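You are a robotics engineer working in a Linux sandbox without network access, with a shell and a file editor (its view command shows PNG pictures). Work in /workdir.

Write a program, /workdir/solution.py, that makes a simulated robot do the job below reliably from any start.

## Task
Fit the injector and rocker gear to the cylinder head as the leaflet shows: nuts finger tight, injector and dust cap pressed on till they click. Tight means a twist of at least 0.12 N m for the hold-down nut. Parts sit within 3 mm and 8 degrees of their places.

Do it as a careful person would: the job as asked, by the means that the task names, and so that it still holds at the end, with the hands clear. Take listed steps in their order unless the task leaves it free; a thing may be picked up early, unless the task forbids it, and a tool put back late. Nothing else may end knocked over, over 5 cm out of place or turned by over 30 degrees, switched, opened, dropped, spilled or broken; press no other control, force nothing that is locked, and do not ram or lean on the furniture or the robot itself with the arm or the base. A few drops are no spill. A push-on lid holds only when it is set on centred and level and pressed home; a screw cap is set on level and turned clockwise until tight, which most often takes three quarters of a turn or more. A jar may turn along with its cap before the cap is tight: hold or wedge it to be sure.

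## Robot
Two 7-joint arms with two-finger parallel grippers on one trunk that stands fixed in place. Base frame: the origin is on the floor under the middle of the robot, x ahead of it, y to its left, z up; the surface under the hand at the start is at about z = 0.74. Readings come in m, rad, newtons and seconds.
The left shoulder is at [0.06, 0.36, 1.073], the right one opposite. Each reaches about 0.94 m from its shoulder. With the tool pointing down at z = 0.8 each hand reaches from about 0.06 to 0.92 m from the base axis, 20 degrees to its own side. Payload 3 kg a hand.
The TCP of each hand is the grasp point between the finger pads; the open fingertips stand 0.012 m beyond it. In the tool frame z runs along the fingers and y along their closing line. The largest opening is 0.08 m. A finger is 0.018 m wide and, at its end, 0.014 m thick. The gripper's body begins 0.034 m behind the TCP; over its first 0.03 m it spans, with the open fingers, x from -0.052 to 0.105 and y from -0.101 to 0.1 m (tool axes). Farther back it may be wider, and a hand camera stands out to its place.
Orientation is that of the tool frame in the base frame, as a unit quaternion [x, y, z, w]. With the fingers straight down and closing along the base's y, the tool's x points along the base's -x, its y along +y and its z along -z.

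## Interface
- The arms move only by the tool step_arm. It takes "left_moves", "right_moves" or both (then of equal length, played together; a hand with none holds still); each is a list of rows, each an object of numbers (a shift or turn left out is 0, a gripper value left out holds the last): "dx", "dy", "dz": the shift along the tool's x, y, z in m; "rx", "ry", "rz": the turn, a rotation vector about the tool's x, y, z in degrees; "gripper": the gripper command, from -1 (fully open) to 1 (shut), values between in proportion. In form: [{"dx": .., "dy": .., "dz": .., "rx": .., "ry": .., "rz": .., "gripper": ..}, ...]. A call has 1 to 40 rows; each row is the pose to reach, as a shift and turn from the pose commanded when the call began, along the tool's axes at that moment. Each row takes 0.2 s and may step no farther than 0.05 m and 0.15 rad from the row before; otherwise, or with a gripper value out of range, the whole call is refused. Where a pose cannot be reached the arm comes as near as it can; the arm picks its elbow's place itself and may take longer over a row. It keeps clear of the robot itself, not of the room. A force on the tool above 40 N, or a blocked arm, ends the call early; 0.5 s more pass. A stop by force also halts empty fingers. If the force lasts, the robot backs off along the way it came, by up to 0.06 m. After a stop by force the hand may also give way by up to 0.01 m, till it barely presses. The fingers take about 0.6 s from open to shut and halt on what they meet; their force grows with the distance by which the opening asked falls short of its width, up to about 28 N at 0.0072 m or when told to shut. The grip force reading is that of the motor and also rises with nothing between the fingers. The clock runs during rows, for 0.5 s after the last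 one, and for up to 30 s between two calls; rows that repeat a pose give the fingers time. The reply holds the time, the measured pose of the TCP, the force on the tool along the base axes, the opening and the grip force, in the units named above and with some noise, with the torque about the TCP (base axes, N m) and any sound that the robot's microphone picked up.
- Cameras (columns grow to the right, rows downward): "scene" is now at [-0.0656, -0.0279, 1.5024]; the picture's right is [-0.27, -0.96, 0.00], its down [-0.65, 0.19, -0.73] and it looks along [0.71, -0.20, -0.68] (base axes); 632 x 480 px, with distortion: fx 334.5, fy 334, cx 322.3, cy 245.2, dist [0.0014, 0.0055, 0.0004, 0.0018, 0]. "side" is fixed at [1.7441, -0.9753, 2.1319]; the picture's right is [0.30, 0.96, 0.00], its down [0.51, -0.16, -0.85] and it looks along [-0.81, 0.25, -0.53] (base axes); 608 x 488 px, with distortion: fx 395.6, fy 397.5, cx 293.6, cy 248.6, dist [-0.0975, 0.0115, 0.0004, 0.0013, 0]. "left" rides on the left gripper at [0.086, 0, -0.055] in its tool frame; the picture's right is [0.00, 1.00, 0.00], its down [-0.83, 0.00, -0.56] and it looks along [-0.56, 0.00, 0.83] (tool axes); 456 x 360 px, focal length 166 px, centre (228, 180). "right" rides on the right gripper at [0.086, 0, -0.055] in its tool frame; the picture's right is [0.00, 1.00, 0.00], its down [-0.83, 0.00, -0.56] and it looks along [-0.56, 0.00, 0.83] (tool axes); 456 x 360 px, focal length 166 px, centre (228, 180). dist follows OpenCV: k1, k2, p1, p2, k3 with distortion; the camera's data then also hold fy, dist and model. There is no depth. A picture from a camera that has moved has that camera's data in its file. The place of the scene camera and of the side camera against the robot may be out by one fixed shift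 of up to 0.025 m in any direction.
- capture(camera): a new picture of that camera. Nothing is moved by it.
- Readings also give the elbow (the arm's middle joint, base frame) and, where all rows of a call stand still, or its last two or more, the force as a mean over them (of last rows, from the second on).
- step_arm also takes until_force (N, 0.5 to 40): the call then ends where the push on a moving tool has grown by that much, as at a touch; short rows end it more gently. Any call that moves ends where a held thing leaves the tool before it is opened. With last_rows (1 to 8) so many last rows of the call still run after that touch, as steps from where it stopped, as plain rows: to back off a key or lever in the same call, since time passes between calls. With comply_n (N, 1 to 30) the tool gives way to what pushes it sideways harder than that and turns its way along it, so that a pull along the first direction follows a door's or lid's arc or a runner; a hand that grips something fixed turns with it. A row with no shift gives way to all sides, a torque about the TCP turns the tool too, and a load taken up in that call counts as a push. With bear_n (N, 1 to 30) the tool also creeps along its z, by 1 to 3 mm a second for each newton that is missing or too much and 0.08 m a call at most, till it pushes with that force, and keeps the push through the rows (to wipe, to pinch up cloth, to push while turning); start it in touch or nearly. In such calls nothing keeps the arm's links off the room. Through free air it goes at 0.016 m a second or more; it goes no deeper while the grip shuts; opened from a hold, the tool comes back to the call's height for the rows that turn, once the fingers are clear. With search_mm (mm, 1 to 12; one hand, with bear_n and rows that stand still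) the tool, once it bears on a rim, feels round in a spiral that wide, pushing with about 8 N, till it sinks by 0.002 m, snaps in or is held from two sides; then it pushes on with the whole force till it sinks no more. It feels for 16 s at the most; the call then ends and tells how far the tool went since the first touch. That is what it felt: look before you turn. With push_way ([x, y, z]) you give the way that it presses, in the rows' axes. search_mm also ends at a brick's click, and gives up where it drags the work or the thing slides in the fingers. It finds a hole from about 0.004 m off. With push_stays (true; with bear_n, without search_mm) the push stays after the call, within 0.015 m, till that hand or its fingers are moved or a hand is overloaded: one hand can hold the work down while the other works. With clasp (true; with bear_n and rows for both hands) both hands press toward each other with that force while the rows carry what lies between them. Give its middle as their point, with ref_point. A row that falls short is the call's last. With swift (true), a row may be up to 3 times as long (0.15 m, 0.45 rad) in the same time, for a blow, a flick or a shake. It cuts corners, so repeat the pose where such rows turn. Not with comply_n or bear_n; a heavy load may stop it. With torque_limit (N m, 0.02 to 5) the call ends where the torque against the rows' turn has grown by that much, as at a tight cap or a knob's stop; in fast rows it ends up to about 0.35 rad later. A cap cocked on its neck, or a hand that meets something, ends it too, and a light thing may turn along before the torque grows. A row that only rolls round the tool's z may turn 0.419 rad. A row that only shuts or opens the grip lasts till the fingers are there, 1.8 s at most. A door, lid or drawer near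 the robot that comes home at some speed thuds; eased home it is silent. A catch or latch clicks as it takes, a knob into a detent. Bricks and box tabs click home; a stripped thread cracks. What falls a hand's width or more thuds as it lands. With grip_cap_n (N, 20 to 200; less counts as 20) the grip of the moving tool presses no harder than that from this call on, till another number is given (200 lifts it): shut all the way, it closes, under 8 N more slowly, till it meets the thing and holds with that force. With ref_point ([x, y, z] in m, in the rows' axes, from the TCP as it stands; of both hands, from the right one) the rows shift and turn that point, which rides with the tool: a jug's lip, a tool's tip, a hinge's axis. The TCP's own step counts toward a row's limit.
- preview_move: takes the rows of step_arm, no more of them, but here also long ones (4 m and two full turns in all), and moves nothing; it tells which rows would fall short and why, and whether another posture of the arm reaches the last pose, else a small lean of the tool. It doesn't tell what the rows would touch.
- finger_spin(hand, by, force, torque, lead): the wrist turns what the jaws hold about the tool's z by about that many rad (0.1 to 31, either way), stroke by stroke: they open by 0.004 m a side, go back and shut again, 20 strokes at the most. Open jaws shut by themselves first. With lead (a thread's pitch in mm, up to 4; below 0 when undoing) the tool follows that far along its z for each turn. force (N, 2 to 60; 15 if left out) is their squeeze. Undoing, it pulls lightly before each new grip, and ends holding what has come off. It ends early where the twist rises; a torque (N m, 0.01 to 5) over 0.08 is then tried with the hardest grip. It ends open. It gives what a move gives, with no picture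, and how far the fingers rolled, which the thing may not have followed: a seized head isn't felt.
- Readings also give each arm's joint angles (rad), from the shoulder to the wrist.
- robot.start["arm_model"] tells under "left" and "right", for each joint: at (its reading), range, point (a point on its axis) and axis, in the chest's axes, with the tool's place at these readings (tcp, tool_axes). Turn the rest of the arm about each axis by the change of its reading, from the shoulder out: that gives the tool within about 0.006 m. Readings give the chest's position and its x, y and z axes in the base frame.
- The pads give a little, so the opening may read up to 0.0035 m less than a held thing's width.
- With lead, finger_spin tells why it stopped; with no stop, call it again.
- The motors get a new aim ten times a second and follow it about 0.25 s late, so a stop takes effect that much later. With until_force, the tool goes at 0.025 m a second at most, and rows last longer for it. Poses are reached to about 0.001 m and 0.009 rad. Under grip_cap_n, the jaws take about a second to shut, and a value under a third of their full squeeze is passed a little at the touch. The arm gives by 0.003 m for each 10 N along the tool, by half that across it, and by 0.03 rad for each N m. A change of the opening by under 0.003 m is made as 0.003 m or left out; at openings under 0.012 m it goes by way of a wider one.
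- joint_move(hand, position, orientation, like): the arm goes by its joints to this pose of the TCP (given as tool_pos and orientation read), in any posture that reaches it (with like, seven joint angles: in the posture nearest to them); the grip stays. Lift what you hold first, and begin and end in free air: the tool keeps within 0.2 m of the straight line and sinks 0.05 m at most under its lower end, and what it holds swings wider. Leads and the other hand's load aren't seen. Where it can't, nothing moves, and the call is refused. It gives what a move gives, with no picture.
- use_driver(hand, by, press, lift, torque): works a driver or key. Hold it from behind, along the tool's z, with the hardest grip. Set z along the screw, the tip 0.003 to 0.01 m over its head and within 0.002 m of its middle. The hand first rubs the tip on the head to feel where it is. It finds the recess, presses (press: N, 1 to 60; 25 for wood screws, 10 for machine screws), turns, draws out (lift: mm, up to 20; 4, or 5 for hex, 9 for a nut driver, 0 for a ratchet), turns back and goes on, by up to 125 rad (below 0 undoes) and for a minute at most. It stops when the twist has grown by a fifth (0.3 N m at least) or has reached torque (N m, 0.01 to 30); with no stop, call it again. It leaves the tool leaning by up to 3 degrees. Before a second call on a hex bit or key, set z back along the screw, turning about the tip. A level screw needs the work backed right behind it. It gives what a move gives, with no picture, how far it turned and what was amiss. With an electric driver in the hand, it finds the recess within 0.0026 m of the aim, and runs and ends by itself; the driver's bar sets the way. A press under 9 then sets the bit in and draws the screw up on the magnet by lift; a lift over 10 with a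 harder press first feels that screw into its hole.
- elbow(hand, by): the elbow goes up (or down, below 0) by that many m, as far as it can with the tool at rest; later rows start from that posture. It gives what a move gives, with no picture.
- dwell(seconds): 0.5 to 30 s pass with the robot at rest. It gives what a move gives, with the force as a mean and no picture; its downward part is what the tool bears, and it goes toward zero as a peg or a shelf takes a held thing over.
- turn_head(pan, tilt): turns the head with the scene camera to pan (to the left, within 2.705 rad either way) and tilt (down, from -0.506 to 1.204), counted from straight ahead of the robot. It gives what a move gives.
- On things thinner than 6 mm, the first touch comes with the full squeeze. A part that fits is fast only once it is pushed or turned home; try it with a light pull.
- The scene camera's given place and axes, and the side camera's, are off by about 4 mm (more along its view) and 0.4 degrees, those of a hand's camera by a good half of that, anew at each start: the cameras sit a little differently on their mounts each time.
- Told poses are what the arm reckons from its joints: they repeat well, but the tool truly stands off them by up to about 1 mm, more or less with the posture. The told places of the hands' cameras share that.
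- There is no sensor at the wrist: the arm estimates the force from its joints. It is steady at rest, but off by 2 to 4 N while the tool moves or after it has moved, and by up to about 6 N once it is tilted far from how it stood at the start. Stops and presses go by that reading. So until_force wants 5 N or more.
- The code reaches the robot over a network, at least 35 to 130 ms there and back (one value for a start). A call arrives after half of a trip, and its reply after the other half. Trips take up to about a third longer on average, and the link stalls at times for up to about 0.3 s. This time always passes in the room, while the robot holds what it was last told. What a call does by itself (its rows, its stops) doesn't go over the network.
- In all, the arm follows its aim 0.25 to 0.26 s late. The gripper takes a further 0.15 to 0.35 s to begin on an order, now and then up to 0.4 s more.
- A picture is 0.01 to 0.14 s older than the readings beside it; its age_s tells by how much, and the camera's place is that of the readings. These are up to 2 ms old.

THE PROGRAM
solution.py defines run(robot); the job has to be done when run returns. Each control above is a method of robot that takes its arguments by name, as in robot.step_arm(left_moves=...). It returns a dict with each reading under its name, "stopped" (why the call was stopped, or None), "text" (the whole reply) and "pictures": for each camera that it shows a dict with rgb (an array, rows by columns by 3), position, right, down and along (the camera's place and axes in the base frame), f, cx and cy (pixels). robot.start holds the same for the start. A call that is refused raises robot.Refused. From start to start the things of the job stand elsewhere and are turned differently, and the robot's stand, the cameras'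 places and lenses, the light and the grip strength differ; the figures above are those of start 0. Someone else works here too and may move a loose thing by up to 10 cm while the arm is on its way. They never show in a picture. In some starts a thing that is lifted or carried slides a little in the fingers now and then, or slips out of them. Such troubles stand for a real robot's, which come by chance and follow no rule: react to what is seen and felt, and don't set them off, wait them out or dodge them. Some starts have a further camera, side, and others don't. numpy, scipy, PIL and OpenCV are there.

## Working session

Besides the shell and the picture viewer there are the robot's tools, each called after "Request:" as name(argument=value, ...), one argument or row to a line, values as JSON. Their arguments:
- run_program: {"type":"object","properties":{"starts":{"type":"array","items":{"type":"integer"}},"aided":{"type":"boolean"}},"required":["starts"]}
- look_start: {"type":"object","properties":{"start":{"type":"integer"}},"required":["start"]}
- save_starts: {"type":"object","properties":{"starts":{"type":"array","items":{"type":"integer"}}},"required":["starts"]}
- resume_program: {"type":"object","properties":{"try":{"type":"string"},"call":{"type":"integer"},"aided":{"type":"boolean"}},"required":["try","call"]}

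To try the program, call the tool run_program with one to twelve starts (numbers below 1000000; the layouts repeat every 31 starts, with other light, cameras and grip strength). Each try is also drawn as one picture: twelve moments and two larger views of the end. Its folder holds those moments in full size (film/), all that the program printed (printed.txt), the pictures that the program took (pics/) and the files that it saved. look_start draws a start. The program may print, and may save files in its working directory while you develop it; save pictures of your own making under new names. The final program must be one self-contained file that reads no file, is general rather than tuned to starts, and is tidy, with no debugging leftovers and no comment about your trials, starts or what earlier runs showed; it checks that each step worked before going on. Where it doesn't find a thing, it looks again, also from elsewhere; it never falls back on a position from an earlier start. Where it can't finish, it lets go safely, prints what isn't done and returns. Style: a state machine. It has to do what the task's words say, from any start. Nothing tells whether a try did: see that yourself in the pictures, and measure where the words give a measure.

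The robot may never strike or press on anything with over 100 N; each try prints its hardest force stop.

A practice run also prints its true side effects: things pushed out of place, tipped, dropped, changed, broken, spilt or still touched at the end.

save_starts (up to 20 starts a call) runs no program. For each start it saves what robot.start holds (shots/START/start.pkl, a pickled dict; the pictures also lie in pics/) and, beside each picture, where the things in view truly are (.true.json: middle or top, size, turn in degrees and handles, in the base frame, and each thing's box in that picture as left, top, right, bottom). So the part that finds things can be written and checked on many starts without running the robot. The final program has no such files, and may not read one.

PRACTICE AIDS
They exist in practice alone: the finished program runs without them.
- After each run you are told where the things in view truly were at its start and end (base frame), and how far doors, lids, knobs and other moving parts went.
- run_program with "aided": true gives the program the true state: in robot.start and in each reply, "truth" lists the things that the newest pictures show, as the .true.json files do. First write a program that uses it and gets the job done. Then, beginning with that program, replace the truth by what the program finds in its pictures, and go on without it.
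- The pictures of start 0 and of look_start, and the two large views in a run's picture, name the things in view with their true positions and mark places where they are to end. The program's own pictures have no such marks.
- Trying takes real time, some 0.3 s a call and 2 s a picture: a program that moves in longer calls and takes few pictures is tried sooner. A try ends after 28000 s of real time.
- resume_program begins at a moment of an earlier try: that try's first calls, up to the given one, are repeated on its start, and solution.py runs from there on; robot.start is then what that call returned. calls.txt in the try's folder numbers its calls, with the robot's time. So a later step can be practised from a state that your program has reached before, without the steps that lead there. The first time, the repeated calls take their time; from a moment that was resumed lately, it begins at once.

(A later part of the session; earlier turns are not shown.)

```bash
cd /workdir && cat src/00_head.py src/10_geometry.py src/20_parts.py
```

```text
"""Fits the injector and the rocker gear to the cylinder head, in the order of the leaflet."""
import copy
import functools
import itertools

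import cv2
import numpy as np
from scipy.optimize import linprog
from scipy.spatial.transform import Rotation


# ---------------------------------------------------------------- rigid motions

MM = 0.001
DEG = np.pi / 180
UP = np.array([0.0, 0.0, 1.0])


def pose(position=(0, 0, 0), turn=(0, 0, 0)):
    """A 4 x 4 pose from a position and a rotation vector or matrix."""
    result = np.eye(4)
    result[:3, :3] = turn if np.ndim(turn) == 2 else cv2.Rodrigues(np.array(turn, float))[0]
    result[:3, 3] = position
    return result


def shift(x=0.0, y=0.0, z=0.0):
    return pose((x, y, z))


def spin(x=0.0, y=0.0, z=0.0):
    return pose(turn=(x, y, z))


def inverse(frame):
    return pose(-frame[:3, :3].T @ frame[:3, 3], frame[:3, :3].T)


def carry(frame, points):
    return np.asarray(points) @ frame[:3, :3].T + frame[:3, 3]


def turn_of(frame):
    return Rotation.from_matrix(frame[:3, :3]).as_rotvec()


def yaw_of(frame):
    return np.arctan2(frame[1, 0] - frame[0, 1], frame[0, 0] + frame[1, 1])


def lean_of(frame):
    return np.arccos(np.clip(frame[2, 2], -1, 1))


def nudged(frame, step):
    """The frame shifted by step[:3] and turned about its own origin by step[3:], in outer axes."""
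    return pose(frame[:3, 3] + step[:3], spin(*step[3:6])[:3, :3] @ frame[:3, :3])


def swing(start, end):
    """The shortest rotation vector that takes one unit vector to another."""
    axis = np.cross(start, end)
    size = np.linalg.norm(axis)
    if size < 1e-9:
        return np.zeros(3) if np.dot(start, end) > 0 else np.array([np.pi, 0, 0])
    return axis / size * np.arctan2(size, np.dot(start, end))


def wrap(angle, period=2 * np.pi):
    return (angle + period / 2) % period - period / 2


def unit(vectors):
    return vectors / np.maximum(np.linalg.norm(vectors, axis=-1, keepdims=True), 1e-12)


def raised(frame, height):
    return shift(z=height) @ frame


def withdrawn(tool, distance):
    """The tool drawn back as steeply as what lies between its fingers allows."""
    return shift(*distance * unit(UP - tool[:3, 1] * tool[2, 1])) @ tool


def gap(first, second):
    """The distance between the origins of two poses."""
    return np.linalg.norm(first[:3, 3] - second[:3, 3])


def angle_between(first, second):
    return np.linalg.norm(turn_of(inverse(first) @ second))


def is_near(first, second, distance, angle):
    return gap(first, second) < distance and angle_between(first, second) < angle


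def by_cost(option):
    return option[0]


# ---------------------------------------------------------------- shapes

ALONG_Y = spin(x=np.pi / 2)
ALONG_X = pose(turn=np.array([[0.0, 0, 1], [1, 0, 0], [0, 1, 0]]))


def circle(radius, x=0.0, y=0.0, corners=32):
    angles = np.arange(corners) * 2 * np.pi / corners
    return np.c_[x + radius * np.cos(angles), y + radius * np.sin(angles)]


def oblong(x0, x1, y0, y1, radius=0.0):
    if not radius:
        return np.array([(x0, y0), (x1, y0), (x1, y1), (x0, y1)], float)
    centres = [(x1 - radius, y1 - radius), (x0 + radius, y1 - radius),
               (x0 + radius, y0 + radius), (x1 - radius, y0 + radius)]
    angles = np.linspace(0, np.pi / 2, 6)
    return np.array([(x + radius * np.cos(a + k * np.pi / 2), y + radius * np.sin(a + k * np.pi / 2))
                     for k, (x, y) in enumerate(centres) for a in angles])


class Solid:
    """A convex prism, given in millimetres by its anticlockwise outline and two heights."""

    def __init__(self, outline, z0, z1, place=np.eye(4)):
        outline = np.asarray(outline, float)
        count = len(outline)
        sides = unit(np.roll(outline, -1, 0) - outline)
        self.low = carry(place, np.c_[outline, np.full(count, z0)]) * MM
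        self.high = carry(place, np.c_[outline, np.full(count, z1)]) * MM
        self.axis = place[:3, 2]
        self.sides = np.c_[sides[:, 1], -sides[:, 0], np.zeros(count)] @ place[:3, :3].T
        self.normals = np.vstack([self.sides, self.axis, -self.axis])
        self.offsets = (self.normals * np.vstack([self.low, self.high[:1], self.low[:1]])).sum(1)
        self.corners = np.vstack([self.low, self.high])
        self.centre = self.corners.mean(0)
        self.radius = np.linalg.norm(self.corners - self.centre, axis=1).max()

    def distance(self, points):
        """A lower bound of the distance to the solid; below zero inside it."""
        return (points @ self.normals.T - self.offsets).max(1)

    def hides(self, eye, points, skin):
        """Which points lie behind the solid, grown by skin, as seen from the eye."""
        rays = points - eye
        hidden = np.zeros(len(points), bool)
        off_axis = np.linalg.norm(np.cross(unit(rays), self.centre - eye), axis=1)
        near = np.flatnonzero(off_axis < self.radius + 2 * abs(skin))
        if len(near):
            rate = rays[near] @ self.normals.T
            rate[np.abs(rate) < 1e-12] = 1e-12
            crossing = (self.offsets + skin - self.normals @ eye) / rate
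            enter = np.where(rate < 0, crossing, 0).max(1)
            leave = np.where(rate > 0, crossing, 1).min(1)
            hidden[near] = np.maximum(enter, 0) < np.minimum(leave, 1)
        return hidden

    def top(self, places):
        """The height of the upper surface over each of the places (x, y)."""
        upward = self.normals[:, 2] > 0.02
        normals = self.normals[upward]
        heights = (self.offsets[upward] - places @ normals[:, :2].T) / normals[:, 2]
        return np.clip(heights.min(-1), self.corners[:, 2].min(), self.corners[:, 2].max())

    def moved(self, frame):
        twin = copy.copy(self)
        twin.corners, twin.normals = carry(frame, self.corners), self.normals @ frame[:3, :3].T
        twin.offsets = self.offsets + twin.normals @ frame[:3, 3]
        return twin

    def skin(self, spacing):
        """Points all over the surface."""
        def steps(length):
            return np.linspace(0, 1, int(np.linalg.norm(length, axis=-1).max() / spacing) + 2)[:, None]
        ring = np.vstack([a + steps(b - a)[:-1] * (b - a) for a, b in zip(self.low, np.roll(self.low, -1, 0))])
        rise, spokes = self.high[0] - self.low[0], ring - self.low.mean(0)
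        walls = (ring + steps(rise)[:, None] * rise).reshape(-1, 3)
        floor = (ring - steps(spokes)[1:, None] * spokes).reshape(-1, 3)
        points = np.vstack([walls, floor, floor + rise])
        return points[np.unique(np.round(points / spacing * 1.5), axis=0, return_index=True)[1]]

    def edges(self):
        """Each edge as its two ends and the normals of the two faces that meet there."""
        count = len(self.low)
        for k in range(count):
            after = (k + 1) % count
            yield self.low[k], self.low[after], self.sides[k], -self.axis
            yield self.high[k], self.high[after], self.sides[k], self.axis
            yield self.low[k], self.high[k], self.sides[k - 1], self.sides[k]


def box(x0, x1, y0, y1, z0, z1, radius=0.0):
    return Solid(oblong(x0, x1, y0, y1, radius), z0, z1)


def rod(diameter, z0, z1, x=0.0, y=0.0, place=np.eye(4), corners=32):
    return Solid(circle(diameter / 2, x, y, corners), z0, z1, place)


def rim(diameter, z, x=0.0, y=0.0, facing=1.0):
    """The edges of a round hole in a level face."""
    ring = np.c_[circle(diameter / 2, x, y, 24), np.full(24, z)] * MM
    return [(ring[k - 1], ring[k], facing * UP, facing * UP) for k in range(24)]


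class Shape:
    """A rigid body: its solids, and points strewn along the edges that a camera can see.

    Hulls are solids whose edges do not show, and guards are room that the hands keep out of."""

    def __init__(self, solids, rims=(), hulls=(), spacing=1.5 * MM, guards=()):
        self.solids, self.guards = list(solids) + list(hulls), list(guards)
        self.holes = [np.array([edge[0] for edge in edges]) for edges in rims]
        edges = [edge for solid in solids for edge in solid.edges()] + [e for r in rims for e in r]
        start, end, first, second = (np.array(column) for column in zip(*edges))
        lengths = np.linalg.norm(end - start, axis=1)
        counts = self.share_out(lengths, spacing)
        which = np.repeat(np.arange(len(edges)), counts)
        along = np.concatenate([(np.arange(n) + 0.5) / n for n in counts])
        points = start[which] + (end - start)[which] * along[:, None]
        first, second = first[which], second[which]
        keep = self.exposed(points, first, second)
        self.points, self.first, self.second = points[keep], first[keep], second[keep]
        self.tangents = unit(end - start)[which][keep]
        self.lengths = (lengths / counts)[which][keep]
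        bend = (self.first * self.second).sum(1)
        self.sharp = (bend < 0.9) | (bend > 1 - 1e-9)
        self.corners = np.vstack([solid.corners for solid in solids])
        self.middle = (self.corners.min(0) + self.corners.max(0)) / 2

    @staticmethod
    def share_out(lengths, spacing):
        return np.maximum(np.round(lengths / spacing), 1).astype(int)

    def exposed(self, points, first, second):
        """Drops points that are buried in a solid or lie where two faces run on flush."""
        def inside(direction):
            return self.distance(points + 0.2 * MM * direction) < -0.02 * MM
        crease = np.abs((first * second).sum(1)) < 0.9
        one, other, both = inside(first - second), inside(second - first), inside(first + second)
        return ~np.where(crease, (one & other) | ((one | other) & ~both), both)

    def skin(self, spacing):
        """Points all over the surface, but for the mouths of the holes."""
        points = np.vstack([solid.skin(spacing) for solid in self.solids])
        for ring in self.holes:
            points = points[np.linalg.norm(points - ring.mean(0), axis=1) > np.ptp(ring[:, 0]) / 2 + 0.5 * MM]
        return points

    def distance(self, points):
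        return np.min([solid.distance(points) for solid in self.solids], axis=0)

    def hides(self, eye, points, skin):
        hidden = np.zeros(len(points), bool)
        for solid in self.solids:
            hidden[~hidden] = solid.hides(eye, points[~hidden], skin)
        return hidden

    def seen_from(self, eye):
        """The indices of the edge points that show, and which of them are on an outline."""
        to_eye = unit(eye - self.points)
        one, other = (to_eye * self.first).sum(1), (to_eye * self.second).sum(1)
        outline = one * other < 0
        shown = np.flatnonzero(outline | (self.sharp & (one > 0.05) & (other > 0.05)))
        shown = shown[~self.hides(eye, self.points[shown], -0.25 * MM)]
        return shown, outline[shown]



# ---------------------------------------------------------------- the work

TABLE = 0.74
BOARD = 8 * MM
DOWN = spin(y=np.pi)
VALVES = ((14, 34), (-38, 34), (38, -34), (-14, -34))


def head_shape():
    """The cylinder head; its origin is on the table under the injector bore."""
    solids = [box(-90, 110, -76, 76, 94, 104.2, 17.8), box(-92, 112, -108, 108, 0, 8.5),
              rod(32, 102, 124), box(60, 93, -54, 54, 102, 121),
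              rod(24.3, 102, 142.3, -66), rod(9.5, 142.3, 169, -66)]
    hulls = [box(-89, 109, -75, 75, 8, 94, 18)]
    for y in (34, -34):
        solids.append(rod(8.9, 121, 200, 76, y))
    for x, y in VALVES:
        solids += [rod(28.5, 144.7, 147.7, x, y), rod(7.2, 147.7, 157.5, x, y)]
        hulls.append(rod(28, 102, 144.7, x, y, corners=12))
    rims = [rim(18.6, 124), rim(14.5, 104.2, -70, 56), rim(14.5, 104.2, -70, -56)]
    guards = [box(-90, 110, -76, 76, 0, 104), box(-25, 70, -82, 82, 0, 80),
              box(-64, -36, -104, 104, 0, 32), box(56, 84, -104, 104, 0, 32)]
    return Shape(solids, rims, hulls, 2.5 * MM, guards)


def rocker_shape(length):
    arm = [(-length - 7, 17.1), (-10, 10.7), (-10, 22), (-length - 1, 23.4), (-length - 7, 21.7)]
    tail = [(10, 10.7), (42, 14.8), (42, 20.6), (10, 22)]
    return Shape([box(-11.6, 11.6, -14, 14, 0, 23, 2), rod(17, -16.2, 16.2, 0, 12.4, ALONG_Y),
                  Solid(arm, -7.5, 7.5, ALONG_Y), Solid(tail, -7.5, 7.5, ALONG_Y),
                  rod(8, 6, 30, 35), rod(12.6, 20.6, 26.4, 35), rod(12, 7.5, 11.5, -length)],
                 [rim(10.6, 23), rim(10.6, 0, facing=-1)], [rod(7, 11.5, 18, -length, corners=8)])


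def board_shape(half_x, half_y, *solids):
    return Shape([box(-half_x, half_x, -half_y, half_y, 0, 8), *solids], spacing=4 * MM)


class Pinch:
    """A way to hold a part: the point between the pads, the jaws' heading and the part's width.

    A pinch that is not firm serves only to move the part to a better place, and one that rights it can
    stand it up again. Twist is the angle from which the shutting jaws still draw the part square."""

    def __init__(self, x, z, width, heading=0.0, cost=0.0, y=0.0, twist=60, firm=True, rights=False):
        self.frame = shift(x * MM, y * MM, z * MM) @ spin(z=heading * DEG)
        self.width, self.cost, self.twist, self.firm, self.rights = width * MM, cost, twist * DEG, firm, rights


def rocker_pinches(*along_arm):
    return ([Pinch(0, 10, 32.4, twist=15)] + [Pinch(x, 15, 15, cost=0.5 + abs(x) / 25) for x in (25, *along_arm)]
            + [Pinch(0, 10, 35, heading, 3, twist=0, firm=False) for heading in (42, -42)]
            + [Pinch(0, 12, 23.2, 90, 3, y, twist=0, firm=False, rights=True) for y in (12.8, -12.8)])


class Kind:
    """A sort of part. It looks the same after a turn by period; a period of 0 means round."""

    def __init__(self, name, shape, period, pinches, rolls=(0, 90, -90, 180)):
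        self.name, self.shape, self.period, self.pinches = name, shape, period, pinches
        self.rolls = np.array(rolls) * DEG
        self.turns = np.array([spin(z=turn) for turn in np.arange(0, 2 * np.pi - 1e-6, period or 15 * DEG)])
        self.skin = shape.skin(4 * MM)
        self.centre = np.average([solid.centre for solid in shape.solids], 0,
                                 [np.ptp(solid.corners, axis=0).prod() for solid in shape.solids])
        self.size = np.ptp(shape.corners, axis=0)
        self.is_small = self.size.max() < 0.03
        self.reaches = (3, 2) if self.is_small else (6, 4, 3, 2)


class Part:
    """A loose part and where it was last seen."""

    def __init__(self, kind, frame):
        self.kind, self.frame = kind, frame

    @property
    def middle(self):
        return carry(self.frame, self.kind.shape.middle)


HEAD = head_shape()
TUBE = Shape([rod(27, 8, 96)])
INJECTOR_BOARD = board_shape(95, 100)
ROCKER_BOARD = board_shape(100, 115, box(-49, -35, 64, 80, 8, 15.5), box(-25, -11, 0, 16, 8, 15.5),
                           rod(8, 8, 18, 45, 72), rod(8, 8, 18, 45, 8))
BOARDS = (INJECTOR_BOARD, ROCKER_BOARD)
LEAFLET = Shape([Solid([(0, 0), (193, 0), (152, 265), (149, 265)], -210, 210, ALONG_Y)], spacing=6 * MM)
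INJECTOR = Kind("injector", Shape([rod(7, 0, 15), rod(18, 15, 84.9), rod(26, 84.9, 102.3),
                                   rod(19.3, 102.3, 146), rod(11.8, 146, 158)]),
                0, [Pinch(0, 125, 19.2, twist=0), Pinch(0, 136, 19.2, cost=1, twist=0)], rolls=(90,))
CLAMP = Kind("clamp", Shape([rod(34.8, 0, 11.3), rod(25.8, 0, 11.3, -66), box(-56, -12, -8.5, 8.5, 0.5, 10.5)],
                            [rim(d, z, x, facing=side) for d, x in ((21, 0), (11, -66))
                             for z, side in ((11.3, 1), (0, -1))]),
             2 * np.pi, [Pinch(-35, 7, 17)]
             + [Pinch(x, 7, width, heading, 2, twist=0)
                for x, width in ((0, 34.8), (-66, 25.8)) for heading in range(0, 180, 30)], rolls=(0,))
NUT = Kind("nut", Shape([rod(19.4, 0, 2.7), rod(17.3, 2.7, 12.6, corners=6)],
                        [rim(10.2, 12.6), rim(10.2, 0, facing=-1)], spacing=MM),
           np.pi / 3, [Pinch(0, 7.5, 15, twist=30, rights=True),
                       Pinch(0, 4, 19.4, cost=2, twist=30, firm=False, rights=True)])
BRIDGE = Kind("bridge", Shape([box(-34, 34, -7.5, 7.5, 0, 11.2, 5.5), rod(14, 11.2, 14.2)],
                              [rim(8.5, 0, x, facing=-1) for x in (26, -26)]),
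              np.pi, [Pinch(x, 7, 15, cost=abs(x) / 25) for x in (0, 10, -10, 20, -20)]
              + [Pinch(0, 7, 68, 90, 3, twist=0, rights=True)])
PEDESTAL = Kind("pedestal", Shape([box(-51.3, 51.3, -16.1, 16.1, 0, 38.5), box(-50.2, 50.2, 14.3, 16.5, 38.5, 42.9),
                                   box(-50.2, 50.2, -16.5, -14.3, 38.5, 42.9)],
                                  [rim(10.9, z, x, facing=side) for x in (33.8, -33.8)
                                   for z, side in ((38.5, 1), (0, -1))]),
                np.pi, [Pinch(x, 34, 33, cost=abs(x) / 8) for x in (0, 10, -10, 18, -18)])
LONG_ROCKER = Kind("long rocker", rocker_shape(88), 2 * np.pi, rocker_pinches(-25, -50, -75))
SHORT_ROCKER = Kind("short rocker", rocker_shape(64), 2 * np.pi, rocker_pinches(-25, -50))
CAP = Kind("dust cap", Shape([rod(17.5, 0, 14.5)], [rim(12, 0, facing=-1)], spacing=MM),
           0, [Pinch(0, 7.5, 17.5, twist=0, rights=True)])


class Step:
    """One picture of the leaflet: a part, its seat on the head and how it is made fast.

    The part meets its counterpart at entry above the seat, and the hand lowers it freely to rest above it.
    The hand may be pitched against the part by so many degrees."""

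    def __init__(self, name, kind, seat, entry, rest=0.0, finish=None, heading=0.0, pitch=25):
        self.name, self.kind, self.finish, self.pitch = name, kind, finish, pitch * DEG
        self.seat = shift(*np.array(seat) * MM) @ spin(z=heading)
        self.entry, self.rest = entry * MM, rest * MM


STEPS = (
    Step("injector", INJECTOR, (0, 0, 40), 84, 2, "press", pitch=50),
    Step("clamp", CLAMP, (0, 0, 142), 56, 4),
    Step("clamp nut", NUT, (-66, 0, 154), 15, 8.5, "tighten", pitch=5),
    Step("left bridge", BRIDGE, (-12, 34, 153), 5),
    Step("right bridge", BRIDGE, (12, -34, 153), 5),
    Step("pedestal", PEDESTAL, (76, 0, 121.5), 79, 6, heading=np.pi / 2),
    Step("long rocker", LONG_ROCKER, (76, 34, 160.5), 40),
    Step("short rocker", SHORT_ROCKER, (76, -34, 160.5), 40),
    Step("left rocker nut", NUT, (76, 34, 184), 16, 8.5, "tighten", pitch=5),
    Step("right rocker nut", NUT, (76, -34, 184), 16, 8.5, "tighten", pitch=5),
    Step("dust cap", CAP, (0, 0, 186), 12, 2, "press"),
)
```

```bash
cd /workdir && cat src/30_vision.py src/35_atlas.py src/37_locate.py
```

```text
# ---------------------------------------------------------------- pictures and edge fitting

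CAMERA_PITCH = 34.18 * DEG
CAMERA_MOUNT = pose((0.0857, 0, -0.0547), np.array([
    [0, -np.cos(CAMERA_PITCH), -np.sin(CAMERA_PITCH)],
    [1, 0, 0],
    [0, -np.sin(CAMERA_PITCH), np.cos(CAMERA_PITCH)]]))
LAST_FREE_ROW = 306


def finger_solids(opening):
    """The two fingers in the tool frame."""
    solids = []
    for side in (1, -1):
        inner = opening / MM / 2
        for outline in ([(0, -6.5), (15, -6.5), (13, 12), (0, 12)],
                        [(6, -6), (15, -42), (28, -42), (28, -26), (15, 0)]):
            outline = np.array(outline, float) + (inner, 0)
            solids.append(Solid((outline * (side, 1))[::side], -9.5, 9.5, ALONG_X))
    return solids


class View:
    """One picture of a hand camera, with the pose that the tool had."""

    def __init__(self, picture, opening, mount):
        axes = Rotation.from_matrix(np.array([picture[k] for k in ("right", "down", "along")]).T)
        self.tool = pose(picture["position"], axes.as_matrix()) @ inverse(CAMERA_MOUNT)
        self.mount = mount
        self.rgb = np.asarray(picture["rgb"], np.uint8)
        self.smooth = cv2.GaussianBlur(self.rgb.astype(np.float32), (0, 0), 0.6)
        self.focal = picture["f"]
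        self.centre = np.array([picture["cx"], picture["cy"]]) - 0.5
        self.fingers = finger_solids(opening)

    @property
    def camera(self):
        return self.tool @ self.mount

    def pixels(self, points):
        """Where points, given in the camera's frame, fall in the picture."""
        return points[..., :2] / np.maximum(points[..., 2:], 1e-3) * self.focal + self.centre

    def project(self, points):
        return self.pixels(carry(inverse(self.camera), points))

    def rays(self, pixels):
        flat = (np.atleast_2d(pixels) - self.centre) / self.focal
        return unit(np.c_[flat, np.ones(len(flat))] @ self.camera[:3, :3].T)

    def sample(self, pixels):
        return cv2.remap(self.smooth, pixels.astype(np.float32), None, cv2.INTER_LINEAR, None, cv2.BORDER_REPLICATE)

    def free_pixels(self, bodies=()):
        """Marks the pixels that show neither the hand nor one of the bodies."""
        free = np.zeros(self.rgb.shape[:2], np.uint8)
        free[1:LAST_FREE_ROW, 1:-1] = 1
        corners = [carry(self.tool, finger.corners) for finger in self.fingers]
        corners += [carry(frame, solid.corners) for shape, frame in bodies for solid in shape.solids]
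        for points in corners:
            local = carry(inverse(self.camera), points)
            if local[:, 2].max() > 0.02:
                outline = np.clip(self.pixels(local), -20000, 20000).round().astype(np.int32)
                cv2.fillConvexPoly(free, cv2.convexHull(outline), 0)
        return cv2.erode(free, np.ones((5, 5)))

    def shows(self, points, others=(), skin=1.0 * MM):
        """Which points are in the picture, behind neither the fingers nor the other bodies."""
        local = carry(inverse(self.camera), points)
        pixels = self.pixels(local)
        free = ((local[:, 2] > 0.02) & (pixels > 4).all(1)
                & (pixels < (self.rgb.shape[1] - 5, LAST_FREE_ROW)).all(1))
        in_tool = carry(inverse(self.tool), points)
        for finger in self.fingers:
            free[free] = ~finger.hides(self.mount[:3, 3], in_tool[free], skin)
        for shape, frame in others:
            back = inverse(frame)
            free[free] = ~shape.hides(carry(back, self.camera[:3, 3]), carry(back, points[free]), skin / 2)
        return free


class Edges:
    """The model's visible edge points in one view, each matched to a step in the picture."""

    def __init__(self, view, shape, frame, reach, others=()):
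        shown, outline = shape.seen_from(carry(inverse(frame), view.camera[:3, 3]))
        free = view.shows(carry(frame, shape.points[shown]), others)
        self.view, self.index, self.outline = view, shown[free], outline[free]
        self.points = shape.points[self.index]
        self.count = len(self.index)
        if not self.count:
            return
        to_camera = inverse(view.camera) @ frame
        self.at = view.pixels(carry(to_camera, self.points))
        run = view.pixels(carry(to_camera, self.points + 1e-4 * shape.tangents[self.index])) - self.at
        self.size = np.minimum(np.linalg.norm(run, axis=1) * shape.lengths[self.index] / 1e-4, 3.0)
        self.normal = unit(run)[:, ::-1] * (1, -1)
        self.search(unit(run), reach)

    def search(self, tangent, reach):
        offsets = np.arange(-reach - 1.5, reach + 1.6, 0.5)
        line = self.at[:, None] + offsets[:, None] * self.normal[:, None]
        profile = sum(self.view.sample(line + k * tangent[:, None]) for k in (-0.8, 0, 0.8)) / 3
        level = (profile[:, 2:] + profile[:, :-2]).mean(2) / 2
        steps = np.linalg.norm(profile[:, 2:] - profile[:, :-2], axis=2) / np.sqrt((level + 30) / 130)
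        middle, offsets = steps[:, 1:-1], offsets[2:-2]
        peaks = (middle >= steps[:, :-2]) & (middle > steps[:, 2:])
        merit = np.where(peaks, middle / (middle + 25), 0) * np.exp(-0.5 * (offsets / (0.7 * reach)) ** 2)
        best, rows = merit.argmax(1), np.arange(self.count)
        before, peak, after = (steps[rows, best + k] for k in range(3))
        self.offset = offsets[best] + 0.25 * (after - before) / np.maximum(2 * peak - before - after, 1e-6)
        self.strength = np.where(peaks[rows, best], peak ** 2 / (peak ** 2 + 12.0 ** 2), 0)
        self.offset = np.where(self.strength > 0, self.offset, 0)
        self.found = self.at + self.offset[:, None] * self.normal

    def misses(self, to_camera):
        return ((self.view.pixels(carry(to_camera, self.points)) - self.found) * self.normal).sum(1)

    def slopes(self, to_camera, pivot):
        """How the misses grow as the body moves in a frame that is given in the camera's."""
        points = carry(to_camera, self.points)
        depthwise = -(self.normal * points[:, :2]).sum(1) / points[:, 2]
        push = np.c_[self.normal, depthwise] * (self.view.focal / points[:, 2:]) @ pivot[:3, :3]
        return np.c_[push, np.cross(carry(inverse(pivot), points), push)]

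    def weights(self, misses, scale):
        return self.size * self.strength / (1 + (misses / scale) ** 2) ** 2


class Fit:
    """Moves a shape until its edges lie on those in the pictures.

    The spread tells how far it may shift and turn in the pivot's axes. With mount_spread, the
    mount of the camera that took the views is fitted as well."""

    def __init__(self, shape, frame, views, spread, reaches, others=(), pivot=None, mount_spread=None):
        self.shape, self.views, self.others = shape, views, tuple(others)
        self.pivot = pose(carry(frame, shape.middle)) if pivot is None else pivot
        self.start, self.motion = inverse(self.pivot) @ frame, np.eye(4)
        self.spread = np.r_[spread, () if mount_spread is None else mount_spread]
        for reach in reaches:
            self.matches = self.match(reach)
            for _ in range(3):
                self.improve(max(0.7, reach / 2.5))

    @property
    def frame(self):
        return self.pivot @ self.motion @ self.start

    def match(self, reach):
        matches = [Edges(view, self.shape, self.frame, reach, self.others) for view in self.views]
        return [edges for edges in matches if edges.count]

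    def improve(self, scale):
        with_mount = len(self.spread) > 6
        state = np.r_[self.motion[:3, 3], turn_of(self.motion)]
        if with_mount:
            mount = self.views[0].mount
            state = np.r_[state, mount[:3, 3] - CAMERA_MOUNT[:3, 3], turn_of(mount @ inverse(CAMERA_MOUNT))]
        firmness, pull = np.diag(self.spread ** -2.0), state / self.spread ** 2
        for edges in self.matches:
            back = inverse(edges.view.camera)
            to_camera = back @ self.frame
            misses = edges.misses(to_camera)
            slopes = edges.slopes(to_camera, back @ self.pivot @ pose(self.motion[:3, 3]))
            if with_mount:
                slopes = np.c_[slopes, -edges.slopes(to_camera, pose(turn=mount[:3, :3].T))]
            weights = 0.5 * edges.weights(misses, scale)
            firmness += slopes.T @ (slopes * weights[:, None])
            pull += slopes.T @ (weights * misses)
        step = -np.linalg.solve(firmness, pull)
        self.motion = nudged(self.motion, step[:6])
        if with_mount:
            mount[:] = nudged(mount, step[6:])

    def tallies(self):
        """For each view, the length of the edges that should show and of those that do."""
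        tallies = []
        for edges in self.match(1.5):
            size = edges.size * np.where(edges.outline, 1.0, 0.7)
            tallies.append((size.sum(), (size * edges.strength * np.exp(-(edges.offset / 0.9) ** 2)).sum()))
        return np.array(tallies).reshape(-1, 2)

    @property
    def support(self):
        expected, found = self.tallies.sum(0)
        return found / (expected + 10)

    @property
    def merit(self):
        """The length of the edges that show, less a share of all those that should."""
        return self.tallies.sum(0) @ (-0.3, 1)


# ---------------------------------------------------------------- finding things on the table

class Atlas:
    """Pictures laid onto level planes over the table, in which the outlines of things are sought.

    The things' middles lie within half of the centre, and they reach no farther than radius."""

    def __init__(self, views, bodies, centre, half, radius, cell=2.5 * MM):
        self.views, self.cell, self.layer, self.margin = views, cell, 1.6 * cell, int(radius / cell) + 1
        axes = [np.arange(c - h - radius, c + h + radius, cell, dtype=np.float32) for c, h in zip(centre, half)]
        self.places = np.stack(np.meshgrid(*axes, indexing="ij"), -1)
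        self.middles = self.places[self.margin:-self.margin, self.margin:-self.margin]
        self.free = [view.free_pixels(bodies) for view in views]
        self.layers = {}

    def laid(self, height):
        """Each picture's colours on a level plane, and how much each cell of it is worth."""
        points = np.dstack([self.places, np.full(self.places.shape[:2], height, np.float32)])
        for view, free in zip(self.views, self.free):
            local = cv2.transform(points, inverse(view.camera)[:3])
            pixels = view.pixels(local).astype(np.float32)
            drop = view.camera[2, 3] - height
            sharpness = (drop / np.maximum(local[..., 2], 0.02) / np.linalg.norm(local, axis=2)) ** 2
            worth = cv2.remap(free, pixels, None, cv2.INTER_NEAREST) * (local[..., 2] > 0.03) * sharpness
            if worth.any():
                yield cv2.remap(view.rgb, pixels, None, cv2.INTER_LINEAR).astype(np.float32), worth.astype(np.float32)

    def edges(self, layer):
        """The direction of the edges on a layer, as cosine and sine of twice their angle."""
        if layer not in self.layers:
            total, weight = np.zeros((2, *self.places.shape[:2]), np.float32), 0.5
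            for colours, worth in self.laid(TABLE + layer * self.layer):
                tones = np.sqrt(colours + 10)
                along_x, along_y = (cv2.Sobel(tones, -1, *order) for order in ((0, 1), (1, 0)))
                xx, yy, xy = (cv2.transform(product, np.ones((1, 3)))
                              for product in (along_x ** 2, along_y ** 2, along_x * along_y))
                total += np.array([xx - yy, 2 * xy]) * (worth / (xx + yy + 25))
                weight = weight + worth
            self.layers[layer] = total / weight
        return self.layers[layer]

    def yellowness(self, height):
        """How much less blue than green a level plane shows, compared with most of it."""
        total, weight = np.zeros(self.places.shape[:2], np.float32), 0.3
        for colours, worth in self.laid(height):
            tint = np.log((colours[..., 1] + 12) / (colours[..., 2] + 12))
            total += (tint - np.percentile(tint[worth > 0.1 * worth.max()], 60)) * worth
            weight = weight + worth
        return total / weight

    def summed(self, field, points, weights):
        """The weighted sum of the field over the points, as they are moved to each cell."""
        rows, columns = self.middles.shape[:2]
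        total = np.zeros((rows, columns), np.float32)
        for (row, column), weight in zip(np.round(points[:, :2] / self.cell).astype(int) + self.margin, weights):
            cv2.scaleAdd(field[row:row + rows, column:column + columns], weight, total, total)
        return total

    def votes(self, shape, frame):
        """How well the shape's upper edges match the pictures if it is moved to each cell."""
        up = frame[2, :3]
        upper = shape.sharp & (np.maximum(shape.first @ up, shape.second @ up) > 0.45)
        points = carry(frame, shape.points[upper])
        across = shape.tangents[upper] @ frame[:2, :3].T
        angles, lengths = np.arctan2(across[:, 0], -across[:, 1]), shape.lengths[upper]
        layers = np.round((points[:, 2] - TABLE) / self.layer).astype(int)
        return sum(self.summed(field, points[layers == layer], (lengths * wave(2 * angles))[layers == layer])
                   for layer in np.unique(layers)
                   for field, wave in zip(self.edges(layer), (np.cos, np.sin))) / lengths.sum()

    def best(self, frames, merit_of, count):
        """The merits and poses of the best places to which one of the frames can be moved."""
        merit = np.full(self.middles.shape[:2], -1, np.float32)
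        which = np.zeros(merit.shape, int)
        for index, frame in enumerate(frames):
            votes = merit_of(frame)
            which[votes > merit] = index
            merit = np.maximum(merit, votes)
        size = 2 * int(12 * MM / self.cell) + 1
        tops = np.argwhere((merit >= cv2.dilate(merit, np.ones((size, size)))) & (merit > 0))
        tops = sorted(map(tuple, tops), key=lambda cell: -merit[cell])[:count]
        return [(merit[cell], shift(*self.middles[cell]) @ frames[which[cell]]) for cell in tops]

    def outlines(self, shape, headings, count=1, roll=0.0, floors=(TABLE,)):
        """The likeliest poses of a shape that lies, rolled by so much, on one of the floors."""
        rolled = spin(x=roll) @ shift(*-shape.middle)
        lift = -carry(rolled, shape.corners)[:, 2].min()
        frames = [shift(z=floor + lift) @ spin(z=heading) @ rolled for floor in floors for heading in headings]
        return [frame for _, frame in self.best(frames, functools.partial(self.votes, shape), count)]

    def yellow_spots(self, count):
        """The middles of small yellow things."""
        def merit_of(frame):
            blurred = cv2.GaussianBlur(np.maximum(self.yellowness(frame[2, 3]), 0), (0, 0), 5 * MM / self.cell)
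            return blurred[self.margin:-self.margin, self.margin:-self.margin]
        frames = [shift(z=TABLE + height * MM) for height in (7, 11, 15)]
        return [frame[:3, 3] for merit, frame in self.best(frames, merit_of, count) if merit > 0.08]

    def paper_edges(self, width, headings, count):
        """The poses of straight edges behind which the wood gives way to paper of that width."""
        paleness = -self.yellowness(TABLE)
        along = np.arange(-width / 2 - 0.04, width / 2 + 0.04, self.cell)
        strips = np.array([(x, y, 0) for x in np.array([-9, -5, 5, 9]) * MM for y in along])
        weights = np.sign(strips[:, 0]) * np.where(np.abs(strips[:, 1]) < width / 2, 1, -1) / len(along)
        frames = [shift(z=TABLE) @ spin(z=heading) for heading in headings]
        edges = self.best(frames, lambda frame: self.summed(paleness, carry(frame, strips), weights), count)
        return [frame for _, frame in edges]


LOOSE = (4 * MM, 4 * MM, 3 * MM, 0.15, 0.15, 0.2)
LEANING = (4 * MM, 4 * MM, 1 * MM, 0.02, 0.02, 0.2)
LEVEL = (4 * MM, 4 * MM, 0.4 * MM, 0.002, 0.002, 0.2)
FLOORS = (TABLE, TABLE + BOARD)
LOOKALIKES = ((INJECTOR,), (PEDESTAL,), (CLAMP,), (LONG_ROCKER, SHORT_ROCKER), (BRIDGE,), (NUT, CAP))


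def lookalikes(kind):
    return next(kinds for kinds in LOOKALIKES if kind in kinds)


def nearby(bodies, point, radius):
    return [(shape, frame) for shape, frame in bodies if shape.distance(carry(inverse(frame), [point]))[0] < radius]


def yellow_outline(view, point):
    """The convex outline of the yellow patch that lies nearest to the point in a picture."""
    pixel = view.project(point)
    radius = int(28 * MM * view.focal / np.linalg.norm(view.camera[:3, 3] - point))
    corner = np.round(pixel).astype(int) - radius
    if not view.shows(point[None])[0]:
        return None
    patch = cv2.getRectSubPix(view.smooth, (2 * radius + 1,) * 2, (corner + radius).astype(float))
    tint = np.log((patch[..., 1] + 12) / (patch[..., 2] + 12))
    ground = np.percentile(np.r_[tint[0], tint[-1], tint[:, 0], tint[:, -1]], 75)
    contrast = np.percentile(tint, 97) - ground
    yellow = (tint > ground + max(0.35 * contrast, 0.12)).astype(np.uint8)
    outlines = [cv2.convexHull(contour)[:, 0] + corner
                for contour in cv2.findContours(yellow, cv2.RETR_EXTERNAL, cv2.CHAIN_APPROX_NONE)[0]]
    outlines = [outline.astype(np.float32) for outline in outlines]
    return min((outline for outline in outlines if cv2.contourArea(outline) > (0.35 * radius) ** 2),
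               key=lambda outline: np.linalg.norm(centroid(outline) - pixel), default=None)


def centroid(outline):
    moments = cv2.moments(outline)
    return np.array([moments["m10"], moments["m01"]]) / moments["m00"]


def crossing(lines, height, firmly):
    """The point nearest to the lines of sight, held to about that height."""
    firmness = np.diag([1e-6, 1e-6, firmly]) + sum(np.eye(3) - np.outer(ray, ray) for _, ray in lines)
    return np.linalg.solve(firmness, firmly * height * UP + sum(eye - ray * (ray @ eye) for eye, ray in lines))


def settled(kind, frame, relief):
    """The pose in which a part comes to rest if it is let down from the given one."""
    centre = carry(frame, kind.centre)
    points = carry(frame, kind.skin) - centre
    clearances = points[:, 2] - relief.heights(points + centre)
    rest = linprog((1, 0, 0), -np.c_[np.ones(len(points)), points[:, :2]], clearances,
                   bounds=((None, None), (-0.25, 0.25), (-0.25, 0.25))).x
    return pose((*centre[:2], rest[0]), (rest[2], -rest[1], 0)) @ shift(*-centre) @ frame


class Scene:
    """Close views of a place, with what is known to stand about it."""

    def __init__(self, views, point, bodies):
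        self.views, self.point, self.bodies = views, point, nearby(bodies, point, 0.15)
        self.ground = Relief([body for body in self.bodies if body[0] in (HEAD, *BOARDS)])

    def fit(self, kind, frame, spread, reaches):
        return Fit(kind.shape, frame, self.views, spread, reaches, self.bodies)

    def credit(self, kind, fit):
        """The merit of a fit, less for one that floats over the ground or sinks into it."""
        skin = carry(fit.frame, kind.skin)
        floors = np.array([self.ground.heights(skin + (x, y, 0)) for x, y in circle(2 * MM, corners=4)])
        fault = max((skin[:, 2] - floors.max(0)).min(), (floors.min(0) - skin[:, 2]).max())
        return fit.merit / (1 + (max(fault - 1 * MM, 0) / (3 * MM)) ** 2)

    def at_rest(self, kind, free):
        """The credit and the fit of the part as it would settle, unless the free fit is clearly better."""
        options = [(0.8 * self.credit(kind, free), free)]
        for aside in (0,) if kind.is_small else (0, -2 * MM, 2 * MM):
            frame = settled(kind, free.frame @ shift(y=aside), self.ground)
            rest = self.fit(kind, frame, LEVEL if lean_of(frame) < 0.01 else LEANING, (2.5, 2, 1.5))
            options.append((self.credit(kind, rest), rest))
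        return max(options, key=lambda option: option[0])

    def follow(self, part):
        """The fit of a part that is thought to lie as it did."""
        kind, reaches = part.kind, (part.kind.reaches[0] + 2, *part.kind.reaches, 1.5)
        if kind is INJECTOR and lean_of(part.frame) < 0.5:
            return self.fit(kind, part.frame, (3 * MM, 3 * MM, 1.5 * MM, 0.02, 0.02, 1e-4), reaches)
        spread = LEVEL if lean_of(part.frame) < 0.01 else LEANING
        return self.at_rest(kind, self.fit(kind, part.frame, spread, reaches))[1]

    def recognise(self, kinds):
        """Which of the kinds lies here, and the fit that tells how."""
        guesses = [guess for kind in kinds for guess in self.small_guesses(kind)] if kinds[0].is_small \
            else self.large_guesses(kinds)
        rough = [(odds, kind, self.fit(kind, frame, spread, kind.reaches)) for kind, frame, spread, odds in guesses]
        rough.sort(key=lambda option: -option[0] * self.credit(*option[1:]))
        best = (0, None, None)
        for odds, kind, fit in rough[:5]:
            credit, fit = self.at_rest(kind, fit)
            if credit * odds > best[0]:
                best = (credit * odds, kind, fit)
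        return best[1:]

    def small_guesses(self, kind):
        """The ways in which a nut or a cap may stand, lie or lean on an edge."""
        outlines = [(view, yellow_outline(view, self.point)) for view in self.views]
        lines = [(view.camera[:3, 3], view.rays(centroid(outline))[0])
                 for view, outline in outlines if outline is not None]
        if not lines:
            return
        middle, headings = crossing(lines, self.point[2], 0.02), range(0, 360, 30)
        leans = [(0, 0, 1.0), (180, 0, 0.75)] + [(103 if kind is NUT else 90, heading, 0.9) for heading in headings]
        if np.ptp(self.ground.heights(middle + np.c_[circle(10 * MM), np.zeros(32)])) > 3 * MM:
            leans += [(33, heading, 1.0) for heading in headings]
        for (lean, heading, odds), turn in itertools.product(leans, (0, 20, 40) if kind is NUT else (0,)):
            attitude = spin(z=heading * DEG) @ spin(x=lean * DEG) @ spin(z=turn * DEG) @ shift(*-kind.shape.middle)
            height = middle[2] - self.ground.headroom(middle + carry(attitude, kind.skin) * (0.7, 0.7, 1), 0)
            spread = (*LEANING[:3], *LOOSE[3:]) if lean % 180 else LEVEL
            yield kind, pose(crossing(lines, height, 100)) @ attitude, spread, odds

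    def large_guesses(self, kinds):
        """The ways in which one of the larger parts may lie, by the outlines that show."""
        screens = [body for body in self.bodies if body[0] not in BOARDS]
        atlas = Atlas(self.views, screens, self.point[:2], (0.03, 0.03), 0.085, 1.5 * MM)
        for roll in kinds[0].rolls:
            headings = np.arange(0, 2 * np.pi if roll else kinds[0].period, 6 * DEG)
            frames = [frame for kind in kinds for frame in atlas.outlines(kind.shape, headings, 2, roll, FLOORS)]
            for kind, frame in itertools.product(kinds, frames):
                for start in (frame, settled(kind, frame, self.ground)):
                    yield kind, start, LOOSE, 0.5 if roll else 1.0


def calibrated_head(head, views):
    """Fits the mount of the camera that took the views, together with the head's pose."""
    mount, results = views[0].mount, []
    for offset in np.vstack([np.zeros(3), 4 * MM * np.eye(3), -4 * MM * np.eye(3)]):
        mount[:] = shift(*offset) @ CAMERA_MOUNT
        fit = Fit(HEAD, head, views, (5 * MM, 5 * MM, 0.5 * MM, 0.001, 0.001, 0.03),
                  (10, 8, 6, 4, 3, 2, 1.5, 1.5), mount_spread=(3 * MM,) * 3 + (0.005,) * 3)
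        results.append((fit.support, fit.frame, mount.copy()))
    support, head, mount[:] = max(results, key=lambda result: result[0])
    return head, support
```

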